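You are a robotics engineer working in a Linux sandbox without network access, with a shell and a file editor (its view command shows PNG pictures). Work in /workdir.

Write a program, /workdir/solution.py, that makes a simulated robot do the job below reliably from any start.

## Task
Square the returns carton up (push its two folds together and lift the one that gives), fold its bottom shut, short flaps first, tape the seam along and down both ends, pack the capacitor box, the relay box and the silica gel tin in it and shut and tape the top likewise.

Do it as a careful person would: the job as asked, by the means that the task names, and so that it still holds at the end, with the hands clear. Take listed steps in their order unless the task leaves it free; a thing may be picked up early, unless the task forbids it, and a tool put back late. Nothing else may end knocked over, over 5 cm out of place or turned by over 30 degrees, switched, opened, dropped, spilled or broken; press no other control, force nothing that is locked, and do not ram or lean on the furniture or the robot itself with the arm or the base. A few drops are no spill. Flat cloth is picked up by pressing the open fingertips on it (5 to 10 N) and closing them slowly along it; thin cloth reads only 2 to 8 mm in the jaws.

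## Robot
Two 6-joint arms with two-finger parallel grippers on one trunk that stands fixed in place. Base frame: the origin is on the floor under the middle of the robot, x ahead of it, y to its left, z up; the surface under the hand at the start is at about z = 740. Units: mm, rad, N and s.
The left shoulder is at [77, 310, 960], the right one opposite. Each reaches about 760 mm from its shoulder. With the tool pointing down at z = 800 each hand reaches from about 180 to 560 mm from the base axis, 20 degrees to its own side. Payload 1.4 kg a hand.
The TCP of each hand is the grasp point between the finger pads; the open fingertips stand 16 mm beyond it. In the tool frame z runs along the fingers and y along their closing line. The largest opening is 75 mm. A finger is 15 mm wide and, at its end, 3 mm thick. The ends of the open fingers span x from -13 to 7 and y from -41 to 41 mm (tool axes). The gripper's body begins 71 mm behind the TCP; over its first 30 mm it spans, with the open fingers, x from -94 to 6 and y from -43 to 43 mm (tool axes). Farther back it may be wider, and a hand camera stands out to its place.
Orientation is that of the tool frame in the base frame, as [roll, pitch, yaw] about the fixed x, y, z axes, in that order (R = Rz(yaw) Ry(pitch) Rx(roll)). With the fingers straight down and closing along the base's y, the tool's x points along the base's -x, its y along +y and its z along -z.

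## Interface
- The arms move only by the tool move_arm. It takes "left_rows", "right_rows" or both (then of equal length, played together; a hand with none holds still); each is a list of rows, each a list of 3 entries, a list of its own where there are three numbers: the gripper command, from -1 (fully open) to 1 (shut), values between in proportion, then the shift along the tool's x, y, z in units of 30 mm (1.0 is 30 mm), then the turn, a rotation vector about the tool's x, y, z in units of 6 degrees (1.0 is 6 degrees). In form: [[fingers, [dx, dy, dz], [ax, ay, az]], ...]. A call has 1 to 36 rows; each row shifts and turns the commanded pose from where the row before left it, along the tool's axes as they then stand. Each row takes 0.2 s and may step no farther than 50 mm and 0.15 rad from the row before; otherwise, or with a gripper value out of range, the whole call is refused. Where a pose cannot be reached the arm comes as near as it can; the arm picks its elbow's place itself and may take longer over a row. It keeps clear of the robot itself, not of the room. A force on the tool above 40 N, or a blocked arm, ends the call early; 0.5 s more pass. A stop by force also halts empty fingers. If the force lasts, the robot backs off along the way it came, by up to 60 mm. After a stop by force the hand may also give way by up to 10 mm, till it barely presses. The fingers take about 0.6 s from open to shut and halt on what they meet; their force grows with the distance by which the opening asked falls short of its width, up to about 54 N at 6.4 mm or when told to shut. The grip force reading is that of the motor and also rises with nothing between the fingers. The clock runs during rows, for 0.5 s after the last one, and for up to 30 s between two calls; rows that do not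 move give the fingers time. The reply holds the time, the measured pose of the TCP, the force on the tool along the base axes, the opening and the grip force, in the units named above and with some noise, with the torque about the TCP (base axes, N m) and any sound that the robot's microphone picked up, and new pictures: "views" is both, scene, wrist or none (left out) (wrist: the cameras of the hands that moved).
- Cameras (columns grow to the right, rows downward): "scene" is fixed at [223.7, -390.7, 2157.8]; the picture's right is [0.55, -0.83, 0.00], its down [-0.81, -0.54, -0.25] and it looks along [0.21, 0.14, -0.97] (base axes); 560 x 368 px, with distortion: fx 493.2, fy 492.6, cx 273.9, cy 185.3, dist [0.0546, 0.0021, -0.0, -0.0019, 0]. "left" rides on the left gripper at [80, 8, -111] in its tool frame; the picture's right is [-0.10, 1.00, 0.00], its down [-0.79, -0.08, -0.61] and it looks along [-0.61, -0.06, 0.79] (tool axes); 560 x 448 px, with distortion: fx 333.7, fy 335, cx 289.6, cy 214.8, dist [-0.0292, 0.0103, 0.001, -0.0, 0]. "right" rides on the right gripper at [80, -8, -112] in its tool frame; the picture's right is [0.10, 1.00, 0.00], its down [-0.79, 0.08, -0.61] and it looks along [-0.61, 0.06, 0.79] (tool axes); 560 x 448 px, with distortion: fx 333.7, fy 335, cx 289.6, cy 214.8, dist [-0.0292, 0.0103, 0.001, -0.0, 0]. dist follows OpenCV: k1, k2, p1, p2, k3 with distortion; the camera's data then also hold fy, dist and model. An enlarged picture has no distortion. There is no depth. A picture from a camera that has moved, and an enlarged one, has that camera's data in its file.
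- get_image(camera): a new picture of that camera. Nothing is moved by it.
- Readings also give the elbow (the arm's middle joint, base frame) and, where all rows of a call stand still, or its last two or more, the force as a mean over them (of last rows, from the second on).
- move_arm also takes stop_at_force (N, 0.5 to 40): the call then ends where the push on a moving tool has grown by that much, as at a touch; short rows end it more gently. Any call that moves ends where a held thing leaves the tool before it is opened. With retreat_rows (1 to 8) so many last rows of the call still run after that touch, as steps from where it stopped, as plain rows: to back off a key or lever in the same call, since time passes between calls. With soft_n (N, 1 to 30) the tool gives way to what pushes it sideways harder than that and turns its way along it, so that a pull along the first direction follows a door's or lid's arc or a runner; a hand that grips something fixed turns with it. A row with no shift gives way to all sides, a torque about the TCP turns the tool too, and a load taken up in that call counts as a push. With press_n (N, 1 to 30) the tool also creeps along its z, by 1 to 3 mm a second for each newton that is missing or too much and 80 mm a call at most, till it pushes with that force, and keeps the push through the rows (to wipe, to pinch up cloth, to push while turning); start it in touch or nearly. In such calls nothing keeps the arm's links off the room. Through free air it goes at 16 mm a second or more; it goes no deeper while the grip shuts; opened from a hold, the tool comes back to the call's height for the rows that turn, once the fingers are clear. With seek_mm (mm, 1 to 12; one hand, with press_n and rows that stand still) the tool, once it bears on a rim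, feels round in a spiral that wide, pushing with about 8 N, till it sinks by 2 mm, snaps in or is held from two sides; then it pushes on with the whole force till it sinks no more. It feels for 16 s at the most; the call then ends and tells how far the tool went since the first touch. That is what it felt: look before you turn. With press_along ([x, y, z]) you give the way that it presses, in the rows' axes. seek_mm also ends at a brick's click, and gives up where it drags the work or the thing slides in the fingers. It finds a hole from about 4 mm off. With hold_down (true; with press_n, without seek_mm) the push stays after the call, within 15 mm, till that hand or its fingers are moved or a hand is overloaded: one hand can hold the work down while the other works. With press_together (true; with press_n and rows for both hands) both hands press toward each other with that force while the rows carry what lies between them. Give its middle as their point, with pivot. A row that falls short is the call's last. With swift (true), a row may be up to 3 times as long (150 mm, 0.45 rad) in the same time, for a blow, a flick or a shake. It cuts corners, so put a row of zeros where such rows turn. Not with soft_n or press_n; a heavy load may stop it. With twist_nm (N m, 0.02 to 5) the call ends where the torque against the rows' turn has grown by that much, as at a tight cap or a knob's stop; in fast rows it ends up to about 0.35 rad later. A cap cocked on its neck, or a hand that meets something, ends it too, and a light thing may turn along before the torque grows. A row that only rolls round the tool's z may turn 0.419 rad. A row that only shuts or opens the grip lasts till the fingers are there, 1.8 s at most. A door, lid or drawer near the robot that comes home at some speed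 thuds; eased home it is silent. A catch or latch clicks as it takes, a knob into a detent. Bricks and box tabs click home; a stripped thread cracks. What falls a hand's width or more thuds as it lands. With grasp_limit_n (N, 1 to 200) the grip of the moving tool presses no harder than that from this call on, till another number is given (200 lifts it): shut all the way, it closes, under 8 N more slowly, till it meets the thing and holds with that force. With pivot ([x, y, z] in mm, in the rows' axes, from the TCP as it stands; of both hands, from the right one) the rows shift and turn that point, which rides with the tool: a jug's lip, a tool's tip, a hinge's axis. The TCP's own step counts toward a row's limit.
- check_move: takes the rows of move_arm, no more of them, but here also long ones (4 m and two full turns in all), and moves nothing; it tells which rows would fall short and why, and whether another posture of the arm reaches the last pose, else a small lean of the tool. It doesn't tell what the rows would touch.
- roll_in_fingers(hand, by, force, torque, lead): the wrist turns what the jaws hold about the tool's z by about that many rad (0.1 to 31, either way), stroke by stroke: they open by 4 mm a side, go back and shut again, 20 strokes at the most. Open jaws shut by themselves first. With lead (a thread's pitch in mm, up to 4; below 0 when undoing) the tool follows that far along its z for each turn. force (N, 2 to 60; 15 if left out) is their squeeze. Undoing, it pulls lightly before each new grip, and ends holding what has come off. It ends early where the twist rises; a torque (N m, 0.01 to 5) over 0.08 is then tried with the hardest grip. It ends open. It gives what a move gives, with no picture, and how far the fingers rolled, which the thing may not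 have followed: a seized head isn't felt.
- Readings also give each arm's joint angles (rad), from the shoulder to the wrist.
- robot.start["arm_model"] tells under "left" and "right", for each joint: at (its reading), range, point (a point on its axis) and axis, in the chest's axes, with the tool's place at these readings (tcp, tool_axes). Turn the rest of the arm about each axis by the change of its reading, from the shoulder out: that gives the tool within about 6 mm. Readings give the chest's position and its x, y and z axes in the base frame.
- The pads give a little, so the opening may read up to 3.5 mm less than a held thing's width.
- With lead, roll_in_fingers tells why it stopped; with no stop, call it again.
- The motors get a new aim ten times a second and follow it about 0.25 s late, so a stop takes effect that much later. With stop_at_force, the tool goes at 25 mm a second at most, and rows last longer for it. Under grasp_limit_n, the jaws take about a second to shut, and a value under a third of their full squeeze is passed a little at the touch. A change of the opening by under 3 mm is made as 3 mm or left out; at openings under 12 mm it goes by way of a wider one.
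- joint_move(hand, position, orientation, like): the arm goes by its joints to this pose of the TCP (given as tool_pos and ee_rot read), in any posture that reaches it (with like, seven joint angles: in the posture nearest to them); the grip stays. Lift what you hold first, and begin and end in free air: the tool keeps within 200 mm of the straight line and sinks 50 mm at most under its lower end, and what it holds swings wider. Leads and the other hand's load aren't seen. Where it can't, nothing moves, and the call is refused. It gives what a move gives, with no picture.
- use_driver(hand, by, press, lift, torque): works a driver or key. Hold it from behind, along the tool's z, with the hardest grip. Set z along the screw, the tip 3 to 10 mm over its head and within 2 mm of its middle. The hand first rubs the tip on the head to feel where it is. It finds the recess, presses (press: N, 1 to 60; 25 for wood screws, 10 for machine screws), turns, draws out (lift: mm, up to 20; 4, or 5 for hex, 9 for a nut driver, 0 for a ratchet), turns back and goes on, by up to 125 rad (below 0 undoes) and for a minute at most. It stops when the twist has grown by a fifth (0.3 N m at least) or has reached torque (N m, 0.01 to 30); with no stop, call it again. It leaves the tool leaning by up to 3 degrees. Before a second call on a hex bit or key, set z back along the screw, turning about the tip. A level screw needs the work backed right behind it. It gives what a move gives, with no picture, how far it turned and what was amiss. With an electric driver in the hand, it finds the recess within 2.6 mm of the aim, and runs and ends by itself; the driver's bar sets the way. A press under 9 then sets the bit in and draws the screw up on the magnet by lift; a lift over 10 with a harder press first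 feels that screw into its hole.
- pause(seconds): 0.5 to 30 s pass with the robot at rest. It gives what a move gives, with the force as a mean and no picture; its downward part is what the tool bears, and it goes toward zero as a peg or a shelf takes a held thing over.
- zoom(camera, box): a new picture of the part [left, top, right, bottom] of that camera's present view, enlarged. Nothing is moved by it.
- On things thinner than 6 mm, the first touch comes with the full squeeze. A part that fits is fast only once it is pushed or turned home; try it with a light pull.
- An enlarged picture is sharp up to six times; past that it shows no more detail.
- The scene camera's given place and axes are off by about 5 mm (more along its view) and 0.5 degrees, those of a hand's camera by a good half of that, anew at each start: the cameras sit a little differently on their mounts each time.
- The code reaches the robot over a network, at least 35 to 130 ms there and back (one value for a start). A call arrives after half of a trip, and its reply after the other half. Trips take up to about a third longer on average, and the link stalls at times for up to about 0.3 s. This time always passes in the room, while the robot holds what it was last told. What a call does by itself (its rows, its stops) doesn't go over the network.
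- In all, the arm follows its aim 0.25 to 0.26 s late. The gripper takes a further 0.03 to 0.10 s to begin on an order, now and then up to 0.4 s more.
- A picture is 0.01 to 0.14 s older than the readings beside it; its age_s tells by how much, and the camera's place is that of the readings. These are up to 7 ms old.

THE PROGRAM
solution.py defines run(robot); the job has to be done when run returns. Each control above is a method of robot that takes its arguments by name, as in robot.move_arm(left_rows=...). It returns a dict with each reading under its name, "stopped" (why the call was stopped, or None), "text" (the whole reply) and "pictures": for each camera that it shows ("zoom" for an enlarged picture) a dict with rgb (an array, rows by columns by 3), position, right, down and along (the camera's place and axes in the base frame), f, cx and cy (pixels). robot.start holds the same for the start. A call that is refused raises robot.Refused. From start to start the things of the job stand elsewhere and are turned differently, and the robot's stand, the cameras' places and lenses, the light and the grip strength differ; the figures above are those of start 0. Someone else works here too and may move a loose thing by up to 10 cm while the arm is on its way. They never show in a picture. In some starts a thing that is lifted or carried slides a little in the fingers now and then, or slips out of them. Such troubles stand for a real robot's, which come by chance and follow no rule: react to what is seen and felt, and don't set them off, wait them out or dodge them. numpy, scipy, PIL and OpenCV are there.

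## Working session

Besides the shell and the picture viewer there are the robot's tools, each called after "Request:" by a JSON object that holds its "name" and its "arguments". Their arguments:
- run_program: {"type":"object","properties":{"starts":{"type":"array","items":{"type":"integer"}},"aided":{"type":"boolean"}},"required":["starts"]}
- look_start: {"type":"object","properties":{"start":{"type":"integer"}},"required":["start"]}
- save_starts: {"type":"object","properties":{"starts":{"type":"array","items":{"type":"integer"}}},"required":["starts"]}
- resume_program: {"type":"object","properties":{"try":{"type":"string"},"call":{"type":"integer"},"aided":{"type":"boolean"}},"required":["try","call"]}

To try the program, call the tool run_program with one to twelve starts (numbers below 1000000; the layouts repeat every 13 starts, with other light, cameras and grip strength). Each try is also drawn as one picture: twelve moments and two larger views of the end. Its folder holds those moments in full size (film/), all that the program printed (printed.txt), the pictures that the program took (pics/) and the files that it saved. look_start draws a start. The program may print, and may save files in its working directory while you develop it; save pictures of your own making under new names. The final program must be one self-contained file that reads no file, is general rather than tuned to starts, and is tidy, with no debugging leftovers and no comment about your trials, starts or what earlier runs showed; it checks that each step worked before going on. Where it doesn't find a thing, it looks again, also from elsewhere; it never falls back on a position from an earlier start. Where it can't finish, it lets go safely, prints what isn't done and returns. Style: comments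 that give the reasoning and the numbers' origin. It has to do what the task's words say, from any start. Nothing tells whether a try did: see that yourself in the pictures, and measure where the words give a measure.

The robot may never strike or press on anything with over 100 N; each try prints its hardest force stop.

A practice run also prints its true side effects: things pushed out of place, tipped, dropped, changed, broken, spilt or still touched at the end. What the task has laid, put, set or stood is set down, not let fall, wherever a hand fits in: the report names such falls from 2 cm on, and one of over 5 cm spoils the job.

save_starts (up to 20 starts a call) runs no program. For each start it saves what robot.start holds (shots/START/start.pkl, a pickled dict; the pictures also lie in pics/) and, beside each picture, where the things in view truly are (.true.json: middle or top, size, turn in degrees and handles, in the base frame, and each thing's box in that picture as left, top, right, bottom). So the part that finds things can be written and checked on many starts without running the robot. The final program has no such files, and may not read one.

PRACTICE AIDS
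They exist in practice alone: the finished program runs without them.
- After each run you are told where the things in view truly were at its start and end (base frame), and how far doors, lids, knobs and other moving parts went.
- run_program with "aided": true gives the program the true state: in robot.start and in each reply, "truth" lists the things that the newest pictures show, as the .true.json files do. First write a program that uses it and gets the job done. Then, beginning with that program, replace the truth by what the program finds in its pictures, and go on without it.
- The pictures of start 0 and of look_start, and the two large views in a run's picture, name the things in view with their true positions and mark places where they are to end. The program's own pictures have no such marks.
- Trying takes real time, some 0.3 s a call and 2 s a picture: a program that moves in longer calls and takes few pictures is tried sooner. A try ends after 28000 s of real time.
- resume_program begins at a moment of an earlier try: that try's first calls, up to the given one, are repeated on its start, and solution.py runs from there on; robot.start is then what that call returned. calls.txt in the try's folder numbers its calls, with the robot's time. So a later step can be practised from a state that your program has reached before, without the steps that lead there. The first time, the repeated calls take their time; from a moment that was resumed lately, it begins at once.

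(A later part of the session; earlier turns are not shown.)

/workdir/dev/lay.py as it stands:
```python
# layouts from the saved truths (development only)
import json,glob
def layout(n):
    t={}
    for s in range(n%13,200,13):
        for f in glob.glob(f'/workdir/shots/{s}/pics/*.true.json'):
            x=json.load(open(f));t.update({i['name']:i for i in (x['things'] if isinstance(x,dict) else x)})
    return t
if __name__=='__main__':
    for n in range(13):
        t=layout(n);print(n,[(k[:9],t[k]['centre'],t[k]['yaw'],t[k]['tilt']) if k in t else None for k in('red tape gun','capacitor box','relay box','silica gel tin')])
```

```bash
cd /workdir; cat src/c_things.py src/e_eyes.py
```

```text
# ----------------------------------------------------------------------------- the things
NEAR, RIGHT, FAR, LEFT = range(4)  # the carton's sides, as seen from the robot at a yaw of 0
OPEN, SHUT = (0, 0, 0, 0), (90, 90, 90, 90)
CIRCLE = turn(Z, np.arange(32) * np.pi / 16) @ X


def frame_of(y, z):
    return np.c_[np.cross(y, z), y, z]


def corners(centre, half, R):
    return centre + (np.array(list(itertools.product((-1, 1), repeat=3))) * half) @ R.T


class Carton:
    """The carton, resting on the table with the middle of its walls over (x, y). Its creases
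    are 240 and 170 mm apart, its walls 100 mm high, its flaps 85 mm long, its board 4 mm thick.
    At a yaw of 0 its long walls run from left to right (u). pitch: 0 lying with the end to be
    worked on toward the robot, 90 with that end up. skew: the angle between its walls, 2 when
    flat. flaps, under: how far the flaps of that end and of the other one are folded in."""

    def __init__(self, x, y, yaw, pitch=90.0, skew=90.0, flaps=OPEN, under=OPEN):
        self.state = dict(x=x, y=y, yaw=yaw, pitch=pitch, skew=skew, flaps=flaps, under=under)
        self.__dict__.update(self.state)
        self.u = turn(Z, yaw * DEG) @ -Y
        self.v = np.cross(Z, self.u)
        self.frame = np.c_[self.u, self.v, Z]
        self.axes = turn(self.u, -pitch * DEG) @ np.c_[self.u, Z, -self.v]
        long, short = 120 * self.u, 85 * self.axes @ vec(np.cos(skew * DEG), np.sin(skew * DEG), 0)
        self.creases = np.array([-long - short, long - short, long + short, short - long])
        self.middle = vec(x, y, 0)
        self.middle[2] = TABLE_Z - self.outline()[..., 2].min()

    def but(self, **changes):
        return Carton(**{**self.state, **changes})

    def moved(self, **by):
        return self.but(**{name: self.state[name] + change for name, change in by.items()})

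    def off(self, other):
        """How far it is from another pose, with a degree of yaw counted as 4 mm."""
        return np.linalg.norm([self.x - other.x, self.y - other.y, 4 * wrap(self.yaw - other.yaw)])

    def way_to(self, goal, count):
        by = {name: goal.state[name] - self.state[name] for name in ("x", "y", "yaw", "skew")}
        return [self.moved(**{name: t * change for name, change in by.items()}) for t in np.linspace(0, 1, count)]

    def at(self, u, v, height):
        return vec(self.x, self.y, TABLE_Z + height) + u * self.u + v * self.v

    def flap(self, side, angle=None, end=1):
        """The middle of a flap's hinge, half of that hinge as a vector, the direction from the
        hinge to the flap's free edge, and the normal in which the flap moves as it folds in."""
        a, b = self.creases[side], self.creases[(side + 1) % 4]
        angle = ((self.flaps if end > 0 else self.under)[side] if angle is None else angle) * DEG
        up, inward = end * self.axes[:, 2], np.cross(self.axes[:, 2], unit(b - a))
        # The short flaps hinge one thickness lower, so as to lie under the long ones.
        hinge = self.middle + (a + b) / 2 + (47 if side % 2 else 51) * up - 2 * inward
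        return (hinge, (b - a) / 2, np.cos(angle) * up + np.sin(angle) * inward,
                np.cos(angle) * inward - np.sin(angle) * up)

    def boxes(self, without=None):
        """Walls and flaps as boxes; `without` leaves out that side's flap of the working end."""
        boxes = []
        for side in range(4):
            for end in (1, -1):
                hinge, half, out, normal = self.flap(side, end=end)
                size = (2 * np.linalg.norm(half), 4, 85)
                if (side, end) != (without, 1):
                    boxes.append(box(hinge + 42.5 * out, size, frame_of(normal, out)))
            hinge, _, up, inward = self.flap(side, 0)
            boxes.append(box(hinge - up * ((hinge - self.middle) @ up), (size[0] + 8, 4, 100), frame_of(inward, up)))
        return boxes

    def outline(self):
        return np.array([corners(*b) for b in self.boxes()])

    def rim(self):
        """Points all over its walls and flaps, some 30 mm apart."""
        flaps = [self.flap(side, end=end) for side in range(4) for end in (1, -1)]
        along = np.linspace(-1, 1, 8)[:, None]
        return np.vstack([hinge + along * half + reach * out for hinge, half, out, _ in flaps for reach in (-25, 0, 30, 60, 85)])

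    def top(self):
        """The height of the long flaps' outer faces above the table, once they are shut."""
        return self.middle[2] - TABLE_Z + 53

    def pinch(self, side, along, slant, flip, askew=0.0, back=0.0):
        """The pose of jaws that hold a flap 64 mm from its hinge and `along` from its middle.
        The fingers point at the hinge, turned by `slant` within the flap's plane and by `askew`
        out of it; `back` draws them off the flap."""
        hinge, half, out, _ = self.flap(side)
        aim, normal = self.flap(side, self.flaps[side] + askew)[2:]
        z = -aim * np.cos(slant * DEG) + unit(half) * np.sin(slant * DEG)
        return hinge + 64 * out + along * unit(half) - back * z, frame_of(flip * normal, z)

    def bent(self, side, angle):
        return self.but(flaps=tuple(angle if i == side else a for i, a in enumerate(self.flaps)))


class Good:
    """One of the things to be packed, by the middle of its top face and its yaw."""
    SIZES = {"capacitor box": vec(110, 54, 42), "relay box": vec(100, 48, 36), "silica gel tin": vec(52, 52, 47)}

    def __init__(self, name, top, yaw):
        self.name, self.top, self.yaw, self.size = name, top, yaw, self.SIZES[name]
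        self.round = self.size[0] == self.size[1]

    def moved(self, x=0.0, y=0.0, yaw=0.0):
        return Good(self.name, self.top + vec(x, y, 0), self.yaw + yaw)

    def boxes(self):
        return [box(self.top - Z * self.size[2] / 2, self.size, turn(Z, self.yaw * DEG))]

    def rim(self):
        """Points round the top face, from its middle, and their outward normals, side by side."""
        if self.round:
            return 25.6 * CIRCLE, CIRCLE
        axes, along = turn(Z, self.yaw * DEG), np.linspace(-0.85, 0.85, 8)[:, None]
        sides = [(X, Y), (Y, -X), (-X, -Y), (-Y, X)]
        points = np.vstack([(normal + along * way) * self.size / 2 for normal, way in sides])
        return points @ axes.T, np.repeat([normal for normal, _ in sides], 8, 0) @ axes.T


class Gun:
    """The tape gun. In its own frame x runs from the handle to the head and z is up as it lies
    on its side; the sizes were measured in the pictures."""
    HUB, HANDLE, ROLLER = vec(33, 11, 27), vec(-90, -17, 0), vec(139, -49, 0)
    BALLS = vec([-138, -17, 0, 20], [-100, -17, 0, 20], [105, -30, 0, 28], [139, -49, 0, 26],
                *[[33 + 30 * x, 11 + 30 * y, 0, 29] for x, y, _ in CIRCLE[::4]])

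    def __init__(self, x, y, yaw):
        self.x, self.y, self.yaw = x, y, yaw
        self.centre, self.axes = vec(x, y, TABLE_Z + 29), turn(Z, yaw * DEG)

    def moved(self, x=0.0, y=0.0, yaw=0.0):
        return Gun(self.x + x, self.y + y, self.yaw + yaw)

    def boxes(self):
        parts = ((33, 11, 0), (108, 108, 58)), ((120, -35, 0), (65, 55, 58)), (self.HANDLE, (130, 21, 29))
        return [box(self.centre + self.axes @ middle, size, self.axes) for middle, size in parts]

    def outline(self):
        """Its red parts: the hub of the roll and the handle."""
        return [self.centre + (self.HUB + 36 * CIRCLE) @ self.axes.T, corners(*self.boxes()[2])]

    def pose(self, grasp, up=0.0):
        return self.centre + self.axes @ grasp.at + up * Z, self.axes @ grasp.axes


class Grasp:
    """The hand on the gun's handle, in the gun's frame. The fingers are tilted toward the head;
    facing is 1 with the hand's camera toward the head, and -1 the other way round."""

    def __init__(self, tilt, facing):
        self.at, self.axes = vec(-62, -17, -2), frame_of(-facing * Y, turn(Y, -tilt * DEG) @ -Z)

    def in_tool(self, points):
        return (points - self.at) @ self.axes

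    def balls(self):
        return np.c_[self.in_tool(Gun.BALLS[:, :3]), Gun.BALLS[:, 3]]


class HeldGun:
    """The gun in the hand: where its frame stands, for fitting it to a picture."""

    def __init__(self, centre, axes):
        self.centre, self.axes = centre, axes

    def moved(self, along=0.0, aside=0.0, swing=0.0):
        return HeldGun(self.centre + self.axes @ vec(along, 0, aside), self.axes @ turn(Y, swing * DEG))

    def outline(self):
        """The roll of tape, 108 mm across and 50 wide, and the handle."""
        roll = np.vstack([Gun.HUB * vec(1, 1, 0) + 54 * CIRCLE + side * Z for side in (-25, 25)])
        return [self.centre + part @ self.axes.T for part in (roll, corners(*box(Gun.HANDLE, (130, 21, 29))))]


class Eyes:
    """Takes pictures and finds the things in them."""

    def __init__(self, arms):
        self.arms = arms
        self.scene = View(arms.robot.start["pictures"]["scene"])
        self.cast = vec(0, 0, 0)
        self.shift = vec(0, 0, 0)  # from where the scene camera sees things to where the hands find them

    def view(self, points=None):
        """The scene camera's picture: all of it, or enlarged round some points."""
        robot = self.arms.robot
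        if points is None:
            picture = robot.get_image(camera="scene")["pictures"]["scene"]
        else:
            p = self.scene.pixels(points.reshape(-1, 3) - self.shift)
            low = np.clip(p.min(0), 0, self.scene.size - 50)
            high = np.clip(p.max(0), low + 50, self.scene.size)
            picture = robot.zoom(camera="scene", box=[int(n) for n in (*low, *high)])["pictures"]["zoom"]
        view = View(picture, self.cast)
        view.position += self.shift
        for hand in HANDS:
            view.hidden |= view.drawn([], self.arms.balls(hand, inverse(hand, *self.arms.pose(hand))[0])) > 0
        return view

    def around(self, centre, radius):
        return self.view(corners(centre, vec(radius, radius, 10), np.eye(3)))

    def about(self, carton, margin):
        return self.view(carton.outline() + corners(0, vec(margin, margin, 0), np.eye(3))[:, None, None])

    def from_hand(self, hand):
        view = View(self.arms.robot.get_image(camera=hand)["pictures"][hand])
        view.hidden = view.rgb.max(-1) < 75  # its own black fingers
        return view

    def sight(self, balls, points):
        """For each point, by how much the scene camera's line of sight to it clears the balls."""
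        rays = points - self.scene.position
        rays /= np.linalg.norm(rays, axis=-1, keepdims=True)
        centres = balls[0] - self.scene.position
        aside = np.sqrt(np.maximum((centres ** 2).sum(-1)[..., None] - (centres @ rays.T) ** 2, 0))
        return (aside - balls[1][:, None]).min(-2)

    def make_way(self, points, boxes, hands=HANDS):
        """Parks those hands that hide any of the points, as near by as will do."""
        arms, goals, points = self.arms, {}, points.reshape(-1, 3)
        for hand in hands:
            if (self.sight(arms.balls(hand), points) < 25).any():
                parks = [(shoulder(hand) + turn(Z, bearing * DEG) @ vec(out, 0, up), down(bearing, lean))
                         for bearing in SIDE[hand] * vec(-15, 0, 20, 40, 60, 75)
                         for out, up, lean in ((260, 40, 0), (330, 90, 25))]
                p, R = stack(parks)
                q = inverse(hand, p, R)[0]
                hides = (self.sight(arms.balls(hand, q), points) < 25).mean(-1)
                cramped = arms.room(hand, p, R, boxes) < 10
                goal = parks[np.argmin(1000 * cramped + 30 * hides + np.abs(q - arms.joints(hand)).max(-1))]
                if np.linalg.norm(goal[0] - arms.command[hand][0]) > 1:
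                    goals[hand] = goal
        if goals:
            arms.travel(goals, boxes)

    def line_up(self, place, boxes):
        """The scene camera's given place is off, which shifts things on the table by up to 2 cm.
        Each hand shows it the fingertips over a clear place, and the difference is kept."""
        arms, errors = self.arms, []
        for hand in HANDS:
            ray = place + 60 * SIDE[hand] * Y - self.scene.position
            spot = self.scene.position + ray * (1 + 45 / ray[2])
            R = np.array([down(heading, lean, side) for heading in range(-90, 91, 30)
                          for lean in (0, 25) for side in (-40, 40)])
            p = spot - R @ FINGERTIP
            centres, radii = arms.balls(hand, inverse(hand, p, R)[0], 1)
            body = slice(2 * len(FINGER_BALLS), None)
            seen = self.sight((centres[:, body], radii[body]), spot[None])[:, 0]
            best = np.argmax(np.minimum(3 * arms.room(hand, p, R, boxes, 1), seen))
            self.make_way(place + grid(np.arange(-120, 121, 40), np.arange(-160, 161, 40), 0), boxes, [OTHER[hand]])
            arms.travel({hand: (p[best], R[best])}, boxes, {hand: 1})
            view = self.around(spot, 100)
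            places = arms.point(hand) + grid(np.arange(-40.0, 40), np.arange(-40.0, 40), 0)
            red, blue, light = np.moveaxis(view.sample(view.tones(2), places), -1, 0)
            # The fingers are a dark grey. An opening of 7 mm drops the carton's slots.
            dark = blobs(opened((np.hypot(red, blue) < 0.17) & (light < 4.85), 7), 100)
            if dark:
                way = unit(arms.point(hand) - view.on_level(view.pixels(arms.pose(hand)[0]), places[0, 0, 2]))
                along = places[dark[0]] @ way
                end = places[dark[0]][along > along.max() - 6].mean(0) + way
                errors.append(arms.point(hand) - end)
                DEBUG(view, end, arms.point(hand))
        errors = [error for error in errors if np.linalg.norm(error) < 33]
        if errors:
            self.shift = self.shift + np.mean(errors, 0)
        return errors

    def carton(self, guesses, **steps):
        """The carton that fits best, from guesses at its state, with its misfit and the picture.
        Where it is not near the first guess, it is looked for all over the table."""
        steps = dict(x=6, y=6, yaw=3, **steps)
        view = self.about(guesses[0], 70)
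        best = *fit_outline(view, board_mask(view), guesses[0], steps), view
        if best[1] > 0.18:
            view = self.view()
            x, y, _ = card_patch(view, guesses[0].middle[2] - TABLE_Z).mean(0)
            fits = [fit_outline(view, board_mask(view), guess.but(x=x, y=y).moved(yaw=yaw), steps)
                    for guess in guesses for yaw in (0, -40, 40)]
            guess = min(fits, key=lambda fit: fit[1])[0]
            view = self.about(guess, 50)
            best = min(best, (*fit_outline(view, board_mask(view), guess, steps), view), key=lambda fit: fit[1])
        return best

    def flat(self):
        guess = guess_flat(self.view())
        view = self.about(guess, 30)
        flat, misfit = fit_outline(view, board_mask(view), guess, dict(x=5, y=5, yaw=2))
        return slot_side(view, flat), misfit

    def gun(self, view):
        """The gun, looked at closely where the picture shows red; None if it isn't there whole."""
        places, red = red_places(view)
        for part in blobs(red, 60)[:3]:
            near = self.around(places[part].mean(0), 190)
            gun, misfit = find_gun(near)
            if misfit < 0.3 and near.sees(np.vstack(gun.outline())).mean() > 0.8:
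                return gun
        return None

    def good(self, view, name, others):
        """A good on the table. The best match in the whole picture is checked in an enlarged one;
        if it fails there, the next best is tried. None if none holds."""
        hidden, size = view.hidden.copy(), Good.SIZES[name]
        view.hidden |= view.drawn([corners(*b) for b in others]) > 0
        guess, found = Good(name, vec(490, 70, TABLE_Z + 6 + size[2]), 0), (None, 0.45)
        for _ in range(3):
            rough = match_rim(view, guess, 330, 2.5)[0]
            found = max(found, match_rim(self.around(rough.top, 85), rough, 20, 1.0), key=lambda match: match[1])
            if found[1] > 0.6:
                break
            view.hidden |= view.drawn([corners(*rough.boxes()[0])]) > 0
        view.hidden = hidden
        return found[0]
```

```bash
cd /workdir; sed -n 1,240p src/f_job.py
```

```text
# ----------------------------------------------------------------------------- the job
# Both hands reach all round a carton that stands here, with room for the gun to the right.
WORK_SPOT = vec(440, -160, TABLE_Z)
# The yaws at which the wrists have most room for folding the flaps and for taping.
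FOLD_YAW, TAPE_YAW = 15, 44
TAPE_SPOT = vec(455, -185, TABLE_Z)
CARRYING, TAPING = Grasp(0, -1), Grasp(25, 1)


class Bench:
    """What is known about the things on the table, and the ways to look at and shift the carton."""

    def __init__(self, robot):
        self.arms = Arms(robot)
        self.eyes = Eyes(self.arms)
        self.carton = self.table = self.gun = None
        self.goods = {}

    def others(self):
        """All that stands on the table besides the carton, as boxes."""
        things = [thing for thing in (self.gun, *self.goods.values()) if thing]
        return self.table.tall + [b for thing in things for b in thing.boxes()]

    def boxes(self):
        return self.others() + self.carton.boxes()

    def survey(self):
        arms, eyes = self.arms, self.eyes
        unknown = [box((500, 0, TABLE_Z), (600, 1600, 160)), box((850, -100, 880), (400, 800, 280))]
        eyes.make_way(grid(np.arange(260, 720, 50), np.arange(-720, 350, 50)), unknown)
        eyes.cast = colour_cast(eyes.view())
        view = eyes.view()
        self.carton, misfit = eyes.flat()
        if misfit > 0.15:
            raise Trouble("there is no flat carton in sight")
        self.table = Table(view, self.carton)
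        self.gun = eyes.gun(view)
        for name in ("relay box", "capacitor box", "silica gel tin"):
            self.goods[name] = eyes.good(view, name, self.boxes())
        eyes.line_up(self.free_spot(Carton(0, 0, 0), 50).at(0, 0, 0), self.boxes())
        x, y, _ = eyes.shift
        view.position += eyes.shift
        self.carton, self.gun = self.carton.moved(x=x, y=y), self.gun and self.gun.moved(x=x, y=y)
        self.goods = {name: good and good.moved(x=x, y=y) for name, good in self.goods.items()}
        self.table = Table(view, self.carton)

    def look(self, *other_states, **steps):
        """Finds the carton again, with the hands out of the way."""
        self.eyes.make_way(self.carton.outline(), self.boxes())
        self.carton, misfit, view = self.eyes.carton([self.carton, *other_states], **steps)
        if misfit > 0.3:
            raise Trouble("the carton is not in the shape that it should have")
        self.table.update(view, self.carton)

    def still_there(self):
        """Whether the carton is where it was, as far as the arms let it be seen."""
        view = self.eyes.about(self.carton, 45)
        seen, misfit = fit_outline(view, board_mask(view), self.carton, dict(x=6, y=6))
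        return np.linalg.norm(seen.middle - self.carton.middle) < 12 and misfit < 0.25

    def free_spot(self, carton, margin, spot=WORK_SPOT):
        """This carton at the place nearest to a spot where it is clear of other things."""
        places = spot + grid(np.arange(-30, 41, 5), np.arange(-220, 91, 5), 0).reshape(-1, 3)
        gaps = np.minimum(self.table.gap(places[:, None] + carton.rim() - carton.at(0, 0, 0)).min(-1), margin)
        x, y, _ = places[np.argmax(gaps - 0.15 * np.linalg.norm((places - spot) * vec(2, 1, 0), axis=-1))]
        return carton.but(x=x, y=y)

    def shove_grips(self, way, tried):
        """Two opposite places on the carton's sides, and orientations of the hands, that take it
        as far along a way as the arms can go. Gives {hand: (place, push, orientation)} in the
        carton's frame, and that part of the way. Places that were tried in vain count for less."""
        arms, flat = self.arms, way[0].pitch == 0
        half, height = (vec(208, 139), 1.5) if flat else (vec(124, 89), way[0].middle[2] - TABLE_Z + 15)
        stages = [(way[0], 22), *((c, 0) for c in way)]
        obstacles, plans = [self.others() + c.boxes() for c, _ in stages], []
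        for axis, along in itertools.product((0, 1), (0, -0.4, 0.4, -0.75, 0.75)):
            best = {}
            for hand, sign in itertools.product(HANDS, (-1, 1)):
                push = sign * np.eye(3)[axis]
                where = -push * half[axis] + along * half[1 - axis] * np.eye(3)[1 - axis] + height * Z
                # The fingers slant in toward a wall, so that only their tips touch it.
                R = np.array([turn(np.cross(push, Z), slant * DEG) @ turn(push, lean * DEG) @ down(heading)
                              for slant in ((-8, 12, 35) if flat else (22, 38, 55))
                              for lean in (-25, 0, 25) for heading in range(0, 360, 45)])
                room, score = np.full(len(R), 16.0), np.zeros(len(R))
                for done, ((c, out), boxes) in enumerate(zip(stages, obstacles)):
                    # Beside the flat carton the fingertip comes down on the table, which has to be bare there.
                    if flat and self.table.gap(c.at(*(where - max(out, 8) * push))) < 12:
                        break
                    on = room > 4
                    tool = c.frame @ R[on]
                    p = c.at(*(where - out * push)) + 8 * Z - tool @ FINGERTIP
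                    room[on] = np.minimum(room[on], arms.room(hand, p, tool, boxes, 1))
                    score = np.where(room > 4, done + room / 20, score)
                # A finger's flat side bears on the carton better than its edge.
                pick = np.argmax(score - 0.15 * np.abs(R[:, :, 0] @ push) * (score > 0))
                best[hand, sign] = score[pick], (where, push, R[pick])
            for sign in (-1, 1):
                (a, left), (b, right) = best["left", sign], best["right", -sign]
                grips, part = dict(left=left, right=right), way[:int(min(a, b))]
                if len(part) > 1 and ball_gap(*(
                        arms.balls(h, inverse(h, *stack(tip(h, c.frame @ R, c.at(*where)) for c in part))[0], 1)
                        for h, (where, _, R) in grips.items())).min() > 25:
                    vain = sum(np.allclose(left[0], where) for where in tried)
                    plans.append((min(a, b) * 0.4 ** vain - 0.2 * abs(along), grips, part))
        return max(plans, key=lambda plan: plan[0], default=(0, None, []))[1:]

    def plan_shove(self, goal, tried):
        """Goes straight for the goal; where that gets nowhere, only slides or only turns."""
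        now = self.carton
        for slide, spin in ((1, 1), (1, 0), (0, 1)):
            x, y, yaw = slide * (goal.x - now.x), slide * (goal.y - now.y), spin * wrap(goal.yaw - now.yaw)
            length = np.hypot(x, y) + 4 * abs(yaw)
            way = [now.moved(x=t * x, y=t * y, yaw=t * yaw) for t in np.linspace(0, 1, 2 + int(length / 35))]
            tightest = min(self.table.gap(now.rim()).min(), 0) - 8
            grips, way = self.shove_grips([*itertools.takewhile(lambda c: self.table.gap(c.rim()).min() > tightest, way)], tried)
            if way and length > 8:
                return grips, way
        raise Trouble("the hands cannot get at the carton to shift it")

    def slide(self, grips, way):
        """Takes the carton along a way between two fingertips, which press it with 7.5 N."""
        arms, start = self.arms, way[0]
        flat, extra = start.pitch == 0, {hand: 0 * Z for hand in HANDS}

        def poses(c, out=0.0, up=0.0, force=0.0):
            return {h: tip(h, c.frame @ R, c.at(*(where - out * push)) + extra[h] + up * Z, force * c.frame @ push)
                    for h, (where, push, R) in grips.items()}

        arms.travel(poses(start, 20, 22 * flat), self.boxes(), dict(left=1, right=1))
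        if not self.still_there():
            return
        for hand in HANDS if flat else ():
            extra[hand] = (arms.land(hand) - TABLE_Z) * Z
        arms.move(poses(start, 18), poses(start, 4), poses(start, force=7.5), step=6, settle=3)
        if MOCK or all(arms.force(h) @ start.frame @ push < -3 for h, (_, push, _) in grips.items()):
            # Lifted a little, the fingertips don't drag on the mat.
            offsets = {h: arms.point(h) + 3 * flat * Z - start.at(*where) for h, (where, _, _) in grips.items()}
            for self.carton in (*way, way[-1]):
                across = self.carton.frame @ grips["left"][1]
                if not arms.move(poses(self.carton, force=7.5), step=10, swing=0.05):
                    break
                # The soft arms trail by a centimetre or two; that is made up for, but not against each other.
                short = {h: self.carton.at(*grips[h][0]) + offsets[h] - arms.point(h) for h in HANDS}
                for hand in HANDS:
                    change = short[hand] + across * (across @ (short[OTHER[hand]] - short[hand])) / 2
                    extra[hand] = np.clip(extra[hand] + 0.6 * change, -30, 30)
            arms.move(poses(self.carton, force=7.5), step=5)
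        arms.move(poses(self.carton, 10), poses(self.carton, 24, 30 * flat), step=8)

    def shove(self, goal, will_do):
        """Slides the carton toward a goal, in as many goes as it takes until its place will do."""
        tried = []
        while not will_do(self.carton):
            if len(tried) > 5:
                raise Trouble("the carton could not be brought to where the hands can work on it")
            before = self.carton
            grips, way = self.plan_shove(goal, tried)
            self.slide(grips, way)
            self.look()
            if self.carton.off(way[-1]) > 0.6 * before.off(way[-1]):
                tried.append(grips["left"][0])

    def bring(self, yaw, near, spot=WORK_SPOT):
        goal = self.free_spot(self.carton.but(yaw=yaw), 25, spot)
        self.shove(goal, lambda carton: carton.off(goal) < near)


class Job(Bench):
    """The steps of the job."""

    def square_up(self):
        for hardest in (27, 30, 30, 31):
            self.shove(self.opening_spot(), lambda flat: self.opening_room(flat)[0] > 7)
            flat = self.carton
            self.lift_fold(hardest)
            self.look(flat, skew=8)
            if self.carton.skew > 35:
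                return
            self.carton = self.eyes.flat()[0]
        raise Trouble("the carton's fold did not give")

    def opening_room(self, flat):
        """The room for opening the flat carton where it lies, and the left hand's lean and slant."""
        arms, others = self.arms, self.others()
        landings = np.array([flat.at(u, 0, 0) for u in (-235, -215, 215, 235)])
        bare = min(self.table.gap(landings).min() - 8, self.table.gap(flat.rim() - 15 * flat.u).min() + 14)
        if bare < 5 or abs(flat.yaw - 5) > 27:
            return min(bare, 0), None
        right = arms.least_room("right", [tip("right", down(flat.yaw, lean, side), flat.at(u, 0, height)) for u, height, lean, side in (
            (230, 10, 10, -10), (140, 20, 10, -10), (110, 140, 24, -15), (-50, 145, 32, -15))], others, 1)
        ways = list(itertools.product((5, 15, 25, 35), (-33, -42)))
        rooms = np.min([arms.room("left", *stack(tip("left", down(flat.yaw, lean, min(side, slant)), flat.at(u, 0, 8))
                                                for lean, side in ways), others, 1)
                        for u, slant in ((-245, 0), (-200, 0), (-228, -48))], 0)
        best = np.argmax(np.minimum(rooms, 16))
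        return min(bare, right, rooms[best]), ways[best]

    def opening_spot(self):
        """A place near the work spot where the flat carton can be opened even if it lies 2 cm off."""
        best = -np.inf, None
        for yaw in (2, 12, -8):
            flats = [[self.carton.but(x=x, y=y, yaw=yaw) for x in range(320, 501, 20)] for y in range(-420, -119, 20)]
            rooms = np.float32([[min(self.opening_room(flat)[0], 14) for flat in row] for row in flats])
            scores = (rooms + cv2.erode(rooms, np.ones((3, 3)))).ravel()
            best = max(best, *((score - 0.03 * np.linalg.norm(flat.at(-60, 0, 0) - WORK_SPOT), flat)
                               for score, flat in zip(scores, sum(flats, []))), key=lambda spot: spot[0])
            if best[0] > 24:
                break
        return best[1]

    def lift_fold(self, hardest):
        """The left fingertip stands against the left fold. The right one pushes the other fold toward
        it and lifts. The walls buckle under some 20 N, and that fold swings up on its 170 mm wall."""
        arms, flat, u = self.arms, self.carton, self.carton.u
        pad = vec(-3, 5, 6)
        folds = {"left": flat.at(-226, 0, 1), "right": flat.at(225, 0, 0)}
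        lean, side = self.opening_room(flat)[1]

        def poses(force, inward=0.0, up=10.0, angle=0.0, hold=1):
            # The right finger overhangs a little: it then bears on the upper wall, which buckles soonest.
            R = down(flat.yaw, np.interp(angle, (10, 90), (10, 32)), np.interp(angle, (10, 60), (-10, -15)))
            held = down(flat.yaw, lean, np.interp(angle, (60, 105), (side, -48)))
            push = unit((inward - 410) * u - up * Z)
            return {"left": tip("left", held, folds["left"], 0.85 * force * u - hold * max(3.5, 0.3 * force) * Z),
                    "right": place("right", R, pad, folds["right"] - inward * u + up * Z, force * push)}

        def arc(angle):
            # The toggle's push falls off quickly as the wall rises.
            force = np.interp(angle, (8, 12, 20, 30, 45, 75), (hardest, 15, 9, 7, 5, 3))
            return poses(force, 170 - 167 * np.cos(angle * DEG), 3 + 169 * np.sin(angle * DEG), angle)

        def apart(out, up):
            return {h: (p - out * SIDE[h] * u + up * Z, R) for h, (p, R) in poses(0, hold=0).items()}

        def span():
            return np.linalg.norm(arms.point("right", pad) - arms.point("left"))
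```

```bash
cd /workdir; sed -n 240,470p src/f_job.py; cat dev/har.py
```

```text
        arms.travel(apart(0, 22), self.boxes(), dict(left=1, right=1))
        if not self.still_there():
            return
        for hand in HANDS:
            folds[hand] = folds[hand] + (arms.land(hand) - TABLE_Z) * Z
        # The slanted left finger would dig into the mat if it slid, so the carton is pushed up to it.
        arms.move(apart(0, 0), poses(3, 20), poses(5, 38), poses(11, 38), step=5, settle=3)
        gave, before = min(arms.force(h) @ u * -SIDE[h] for h in HANDS) > 4.5, span()
        for hand, point in (("left", FINGERTIP), ("right", pad)):
            folds[hand] = folds[hand] + u * ((arms.point(hand, point) - folds[hand]) @ u)
        # The folds of a carton that has not opened stay as far apart; at 40 degrees they are 23 mm closer.
        gave = (gave and arms.move(poses(13, 0, 22), poses(16, 0, 30), poses(hardest, 0, 32), step=3, settle=2)
                and arms.move(*[arc(angle) for angle in (*np.arange(10.5, 21, 1.5), *range(22, 41, 3))], step=12)
                and 11 < before - span() < 45)
        if gave or MOCK:
            # A crease keeps some 60 % of a bend that is held, so the walls are taken beyond square.
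            arms.move(*[arc(angle) for angle in range(43, 119, 3)], step=12)
            arms.wait(5)
            arms.move(*[arc(angle) for angle in range(113, 69, -4)], step=10)
            arms.move({"left": arms.shifted("left", -20 * u + 25 * Z), "right": arms.shifted("right", 70 * u + 10 * Z)}, step=10)
            self.carton = flat.moved(x=-62 * u[0], y=-62 * u[1]).but(skew=66)
        else:
            arms.move(poses(0, 0, 20, hold=0), apart(22, 40), step=10)

    def take_flaps(self, grips):
        """Pinches flaps of the working end ({hand: arguments of Carton.pinch}). False if it misses one."""
        arms = self.arms
        arms.travel({h: self.carton.pinch(*grip, back=52) for h, grip in grips.items()},
                    self.boxes(), dict.fromkeys(grips, -0.5))
        if not self.still_there():
            return False
        if arms.move({h: self.carton.pinch(*grip) for h, grip in grips.items()}, step=12):
            arms.fingers(dict.fromkeys(grips, 1), 4, grasp_limit_n=PINCH[0])
            if all(1 < arms.width(hand) < 8 for hand in grips):
                return True
        self.leave_flaps(grips)
        return False

    def leave_flaps(self, hands):
        arms = self.arms
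        arms.fingers(dict.fromkeys(hands, 0.2))
        arms.move({h: arms.shifted(h, -58 * arms.command[h][1][:, 2]) for h in hands}, step=15)

    def twist(self, farthest):
        """Takes the open sleeve by both long flaps and draws them past each other, to bend its creases
        beyond square. On the way it is carried to the work spot, just clear of the table."""
        arms, now = self.arms, self.carton
        twisted, square = (self.free_spot(now.but(yaw=FOLD_YAW, skew=skew), 25) for skew in (farthest, 90))
        there, back = now.way_to(twisted, 6), twisted.way_to(square, 5)
        stages = [(now, 52), *((c, 0) for c in there + back), (square, 52)]
        grips = {}
        # Pulled apart near two opposite corners, the sleeve has no wish to turn. A flap may
        # be bent by up to 14 degrees, which eases the wrist, and it still springs back.
        for hand, side, askews in (("left", FAR, (0, 12)), ("right", NEAR, (0, -13))):
            options = list(itertools.product([side], (0, 30, 60, 85, 100), range(-75, 46, 15), (1, -1), askews))
            rooms = np.min([arms.room(hand, *stack(c.pinch(*grip, back=out) for grip in options),
                                      self.others() + c.boxes(side), 0) for c, out in stages], 0)
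            grips[hand] = options[np.argmax(np.minimum(rooms, 15) + np.abs(options) @ vec(0, 0.05, -0.02, 0, -0.1))]
            print("   grip", grips[hand], rooms.max())

        def poses(carton, up=5.0):
            return {h: (p + up * Z, R) for h in HANDS for p, R in [carton.pinch(*grips[h])]}

        if self.take_flaps(grips):
            arms.move(*map(poses, there), step=12, swing=0.07)
            arms.wait(12)
            arms.move(*map(poses, back), poses(square, 0), step=12, swing=0.07)
            self.leave_flaps(HANDS)
            self.carton = square
        self.look(now, skew=8)

    def stand_up(self):
        """Lifts the near end by its upper flap. The far lower edge slides in until the carton's
        weight is over it; from there on the carton turns about that edge."""
        arms = self.arms
        for _ in range(4):
            lying = self.carton
            if lying.pitch > 45:
                return
            upright = self.free_spot(lying.but(pitch=90, yaw=FOLD_YAW, skew=max(lying.skew, 70)), 25)
            edge = lying.but(pitch=45).outline()[..., 2].argmin()
            start, end = (c.outline().reshape(-1, 3)[edge] for c in (lying, upright))
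            way = []
            for pitch in (0, 12, 24, 36, 48, 58, 68, 78, 87):
                t = min(pitch / 58, 1)
                c = lying.but(pitch=pitch, yaw=lying.yaw + t * (FOLD_YAW - lying.yaw), skew=lying.skew + t * (upright.skew - lying.skew))
                x, y, _ = start + t * (end - start) - c.outline().reshape(-1, 3)[edge]
                # The flap bends a little on the way, which spares the wrist a third of the turn.
                way.append(c.moved(x=x, y=y).bent(FAR, np.interp(pitch, (0, 12, 75, 87), (-15, -5, 7, 19))))

            stages = [(c, 0) for c in way[::2]] + [(way[0], 52), (way[-1], 52)]
            grips = list(itertools.product(range(-60, 91, 30), range(-60, 61, 15), (1, -1)))
            rooms = np.array([np.min([arms.room(hand, *stack(c.pinch(FAR, *grip, back=back) for grip in grips),
                                                self.others() + c.boxes(FAR), 0) for c, back in stages], 0) for hand in HANDS])
            # Held in the middle and straight on, the carton is least inclined to twist.
            hand, grip = np.unravel_index(np.argmax(np.minimum(rooms, 22) - np.abs(grips) @ vec(0.1, 0.12, 0)), rooms.shape)
            print("   grip", HANDS[hand], grips[grip], rooms[hand, grip], upright.middle)
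            hand, grip = HANDS[hand], grips[grip]
            self.eyes.make_way(np.array([c.outline() for c in way]), self.boxes(), [OTHER[hand]])
            if self.take_flaps({hand: (FAR, *grip, -15)}):
                # Carried a little high, the lower edge slides without catching on the mat.
                poses = [c.pinch(FAR, *grip) for c in (*way[1:], way[-1])]
                arms.move(*[{hand: (p + up * Z, R)} for (p, R), up in zip(poses, (3, 8, 12, 12, 12, 12, 10, 6, 0))], step=15)
                self.leave_flaps([hand])
                self.carton = upright
            self.look(lying, upright, skew=8)
        raise Trouble("the carton would not stand up")

    def fold_short_flaps(self, farthest):
        """A fingertip on each short flap pushes it in beyond square, so that it stays nearly shut.
        Pushing off the middle, toward the sharp corners, squares a skewed carton on the way."""
        arms, carton = self.arms, self.carton
        aside = np.clip(0.7 * (90 - carton.skew), -19, 19)

        def state(angle):
            return carton.but(skew=np.interp(angle, (0, 25), (carton.skew, 90))).bent(LEFT, angle).bent(RIGHT, angle)

        def pose(hand, heading, tilt, slant, angle, off=3.0):
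            hinge, half, out, normal = state(angle).flap(LEFT if hand == "left" else RIGHT)
            R = (turn(carton.v, -SIDE[hand] * np.interp(angle, (20, 90), (30, slant)) * DEG)
                 @ turn(carton.u, tilt * DEG) @ down(carton.yaw - heading * SIDE[hand]))
            return tip(hand, R, hinge + 66 * out - off * normal + aside * unit(half))

        ways = {}
        for hand in HANDS:
            other_half = box(carton.at(200 * SIDE[hand], 0, 300), (400, 600, 600), carton.frame)
            ways[hand] = arms.easiest(
                hand, itertools.product((90, 75, 105, 60, 45, 30), (10, 20, 0, 30), (20, 10, 30, 40)),
                lambda way: [pose(hand, *way, *at) for at in ((0, 45), (30,), (65, 30), (90,), (farthest,))],
                self.others() + state(farthest).boxes() + [other_half], 1, 12)

        def poses(angle, off=3.0):
            return {h: pose(h, *ways[h], angle, off) for h in HANDS}

        arms.travel(poses(0, 45), self.boxes(), dict(left=1, right=1))
        if not self.still_there():
            return
        angles = np.linspace(0, farthest, 14)
        for done, part in enumerate(np.split(angles, 2)):
            if not arms.move(*[poses(angle) for angle in part], step=7):
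                arms.move({h: arms.shifted(h, 40 * Z - 20 * SIDE[h] * carton.u) for h in HANDS}, step=10)
                return
        arms.wait(20)
        arms.move(*[poses(angle) for angle in np.linspace(farthest, 65, 5)], poses(65, 30), step=12)
        self.carton = state(75)

    def fold_long_flap(self, side):
        """The left hand takes a long flap by its left corner and bends it in. For the first one,
        the right hand holds the short flaps down with the back of its fingers meanwhile."""
        arms, carton, s = self.arms, self.carton, 1 if side == FAR else -1
        grip = (103 * s, -74 * s, -s)

        def bend(angles, lower=4.0):
            poses = [carton.bent(side, angle).pinch(side, *grip) for angle in angles]
            arms.move(*[{"left": (p - lower * Z, R)} for p, R in poses], step=12)

        def back_of_fingers(heading, height):
            # Leaning by 39 degrees, the fingers' sloping backs lie level across both flaps.
            R = down(carton.yaw + heading, 39, 0, 180)
            return place("right", R, vec(-53, 0, -25), carton.at(0, -38, carton.top() - 6 + height))

        if not self.take_flaps({"left": (side, *grip)}):
            return
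        if side == FAR:
            swept = [b for angle in (0, 16, 32, 48) for b in carton.bent(FAR, angle).boxes()[6:7]]
            heading = arms.easiest("right", range(92, 50, -6), lambda o: [back_of_fingers(o, up) for up in (48, -12)],
                                   self.others() + swept, 1, 15)
            arms.travel({"right": back_of_fingers(heading, 48)}, self.boxes(), {"right": 1})
            arms.move({"right": back_of_fingers(heading, -12)}, step=7)
            bend(range(8, 49, 8))
            arms.move({"right": back_of_fingers(heading, 45)}, step=10)
            arms.travel({"right": (carton.at(170, -20, carton.top() + 50), down(carton.yaw + 30, 25))},
                        self.others() + carton.bent(side, 48).boxes())
            bend((56, 64, 72, 80, 86))
        else:
            bend((*range(8, 81, 8), 86))
        arms.wait(12)
        bend((75, 65, 55, 50), 0)
        self.leave_flaps(["left"])
        self.carton = carton.bent(side, 47).bent(LEFT, 88).bent(RIGHT, 88)

    def fold_flaps(self, farthest=125):
        self.fold_short_flaps(farthest)
        self.look(skew=5)
        for side in (FAR, NEAR):
            self.bring(FOLD_YAW, 45)
            self.fold_long_flap(side)
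            self.look(skew=3)

    # ------------------------------------------------------------------------- taping
    def take_gun(self, grasp):
        arms = self.arms
        arms.travel({"right": self.gun.pose(grasp, 70)}, self.boxes(), {"right": -0.6})
        SNAP(self, "right")
        arms.move({"right": self.gun.pose(grasp)}, step=15)
        arms.fingers({"right": 1}, 4, grasp_limit_n=200)
        arms.move({"right": self.gun.pose(grasp, 25)}, step=8)
        arms.load["right"] = grasp.balls()

    def put_gun(self, gun, grasp):
        arms = self.arms
        arms.move({"right": gun.pose(grasp, -6)}, step=5)
        arms.fingers({"right": -0.6})
        arms.load["right"] = np.zeros((0, 4))
        arms.move({"right": gun.pose(grasp, 70)})
        self.gun = gun

    def turn_gun(self, gun):
        self.take_gun(CARRYING)
        now = self.gun
        self.arms.move(*[{"right": now.moved(t * (gun.x - now.x), t * (gun.y - now.y), t * (gun.yaw - now.yaw)).pose(CARRYING, 25)}
                         for t in np.linspace(0, 1, 6)], step=10)
        self.put_gun(gun, CARRYING)

    def tape(self):
        arms = self.arms
        self.bring(TAPE_YAW, 22, TAPE_SPOT)
        if self.gun.yaw < 40:
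            self.turn_gun(self.gun.moved(yaw=55 - self.gun.yaw))
        carton = self.carton

        def astride(height, force=0.0):
            return tip("left", down(carton.yaw - 90, 46), carton.at(-95, 0, carton.top() + height), -force * Z)

        arms.travel({"left": astride(85)}, self.boxes(), {"left": -1})
        arms.move({"left": astride(45)}, {"left": astride(20, 6)}, {"left": astride(6, 16)}, step=6, settle=2)
        self.carton = carton.but(flaps=SHUT)
        self.take_gun(TAPING)
# development harness for the real program: logging, pictures, truth comparison, checkpoints
from dbg import *
import dbg,time,traceback
from lay import layout
class Counter:
    def __init__(s,robot,n=0):s.robot,s.n,s.start=robot,n,robot.start;s.Refused=getattr(robot,'Refused',RuntimeError)
    def __getattr__(s,k):
        f=getattr(s.robot,k)
        def g(**a):s.n+=1;return f(**a)
        return g
WATCH=set();J=[None];NP=[0];VERB=[1]
def pic(view,name,things=(),marks=()):
    im=view.rgb[:,:,::-1].copy()
    if view.hidden.any():
        m=view.hidden.astype(np.uint8);im[cv2.dilate(m,np.ones((3,3)))>m]=(255,255,0)
    for th in things:
        m=view.drawn(th.outline() if hasattr(th,'outline') else [th.top+th.rim()[0]]);im[cv2.dilate(m,np.ones((3,3)))>m]=(255,0,0)
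    for p in marks:cv2.circle(im,np.int32(view.pixels(p)).tolist(),3,(0,0,255),-1)
    NP[0]+=1;f=f'v{NP[0]:03d}_{name}';cv2.imwrite(f+'.jpg',im);pickle.dump(view,open(f+'.pkl','wb'));return f
def desc(c):
    if isinstance(c,Carton):return f'C({c.x:.0f},{c.y:.0f},y{c.yaw:.0f},p{c.pitch:.0f},s{c.skew:.0f})'
    if isinstance(c,Gun):return f'G({c.x:.0f},{c.y:.0f},y{c.yaw:.0f})'
    if isinstance(c,Good):return f'{c.name[:3]}({np.round(c.top).astype(int)},y{c.yaw:.0f})'
    return str(c)
def tstate(tag=''):
    a=J[0].arms
    if MOCK:return
    t=truth(a);o=[]
    for n,x in sorted(t.items()):
        if 'now' in x:
            if abs(x['now'])>=4 and n!='back wall' and not(n=='right wall' and 'left wall' in t):o.append(''.join(w[0] for w in n.replace('back','k').split()).upper()+f"={x['now']:.0f}")
        elif n=='carton':
            o.append(f"{np.array(x['centre']).astype(int)} y{x['yaw']+90:.0f} t{x['tilt']}")
            th=t['left wall']['now'] if 'left wall' in t else t['right wall']['now'] if 'right wall' in t else 180-t['back wall']['now'] if 'back wall' in t else 90
            u=turn(Z,x['yaw']*DEG)@X;v=np.cross(Z,u);c=vec(*x['centre'])
            if x['tilt']<20:o.append(f"mid={np.round(c+85*np.cos(th*DEG)*u)[:2]}")
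            else:
                e=85*np.cos(th*DEG)*u+87*np.sin(th*DEG)*v;e2=85*np.cos(th*DEG)*u-87*np.sin(th*DEG)*v;m=J[0].carton.middle
                o.append(f"mid={np.round(min(c+e,c+e2,key=lambda p:np.linalg.norm((p-m)[:2])))[:2]}")
        elif 'tape' in n and 'gun' not in n:o.append(str(x))
        elif 'gun' in n and len(a.load['right']):o.append(f"gun{np.round((vec(*x['centre'])-J[0].carton.at(0,0,J[0].carton.top()))@J[0].carton.frame)} y{x['yaw']:.0f} t{x['tilt']}")
    if t:print('   T',tag,*o)
    return t
_fit=fit_outline;LAST=[None]
def fit2(view,mask,guess,steps):
    r=_fit(view,mask,guess,steps)
    if LAST[0] is not view:print('   fit',pic(view,'fit',[r[0]]),desc(r[0]),f'{r[1]:.3f}')
    LAST[0]=view;return r
dbg.fit_outline=fit2
_rim=match_rim
def rim2(view,guess,reach,*a,**k):
    r=_rim(view,guess,reach,*a,**k)
    if reach<200:print('   rim',pic(view,'rim',[r[0]]),desc(r[0]),f'{r[1]:.2f}')
    return r
dbg.match_rim=rim2
def traced(cls,name,after=None):
    f=getattr(cls,name)
    def g(s,*a,**k):
        r=f(s,*a,**k)
        if after:after(s,r,a)
        return r
    setattr(cls,name,g)
if MOCK:
    Eyes.carton=lambda s,g,**k:(g[0],0.,None);traced(Bench,'survey',lambda s,r,a:setattr(Table,'update',lambda *a:None));Bench.still_there=lambda s:True
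traced(Bench,'look',lambda s,r,a:(print(f'  look t={s.arms.reading["clock"]:.0f}',desc(s.carton)),tstate()))
traced(Bench,'plan_shove',lambda s,r,a:print('  shove',desc(a[0]),'->',desc(r[1][-1]),[(g[0].round(),g[2][:,2].round(1)) for g in r[0].values()]))
traced(Eyes,'line_up',lambda s,r,a:print('  lineup',r))
dbg.DEBUG=lambda v,*m:pic(v,'tip',marks=m)
dbg.PINCH=PINCH=[30]
def SNAP(j,cam='scene',things=(),marks=(),r=260):
    if MOCK:return
    v=j.eyes.around(j.carton.at(0,0,180),r) if cam=='scene' else j.eyes.from_hand(cam)
    v.hidden[:]=False;print('   snap',pic(v,cam,things,marks));return v
dbg.SNAP=SNAP
def _mv(s,r,a):
    if VERB[0]:one(s,f'  {sys._getframe(2).f_code.co_name}:{sys._getframe(2).f_lineno}'+('' if r in(True,None) else ' STOP'),list(a[0]) if isinstance(a[0],dict) else HANDS)
    if VERB[0]>1 or sys._getframe(2).f_code.co_name in WATCH:tstate()
for n in('move','fingers'):traced(Arms,n,_mv)
def go(robot,steps,verb=1,first=None):
    """steps: (name, function of the job); resumes at the checkpoint named in dev/resume.txt"""
    quiet();VERB[0]=verb;r=Counter(robot)
    if robot.start['clock']>1 or MOCK and os.environ.get('CK'):
        f=os.environ.get('CK') or open('/workdir/dev/resume.txt').read().strip()
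        job,r.n,name,NP[0]=pickle.load(open(f,'rb'));job.arms.robot=r;print('resumed',f,robot.start['clock'],job.arms.reading['clock'])
        if MOCK:robot.r=dict(job.arms.reading);Table.update=lambda *a:None
        steps=steps[[n for n,_ in steps].index(first or name):]
    else:job=Job(r)
    J[0]=job
    for i,(name,f) in enumerate(steps):
        if i:
            job.arms.robot=None;rd=job.arms.reading;job.arms.reading={k:v for k,v in rd.items() if k not in('pictures','truth')}
            pickle.dump((job,r.n,name,NP[0]),open(f'ck_{name}.pkl','wb'));job.arms.robot=r
        print(f'== {name} call={r.n} t={job.arms.reading["clock"]:.0f}')
        try:f(job)
        except Exception as e:
            print('FAILED',name,repr(e));traceback.print_exc(file=sys.stdout,limit=-3);tstate('end');return
    print('DONE t=%.0f'%job.arms.reading['clock']);tstate('end')
```

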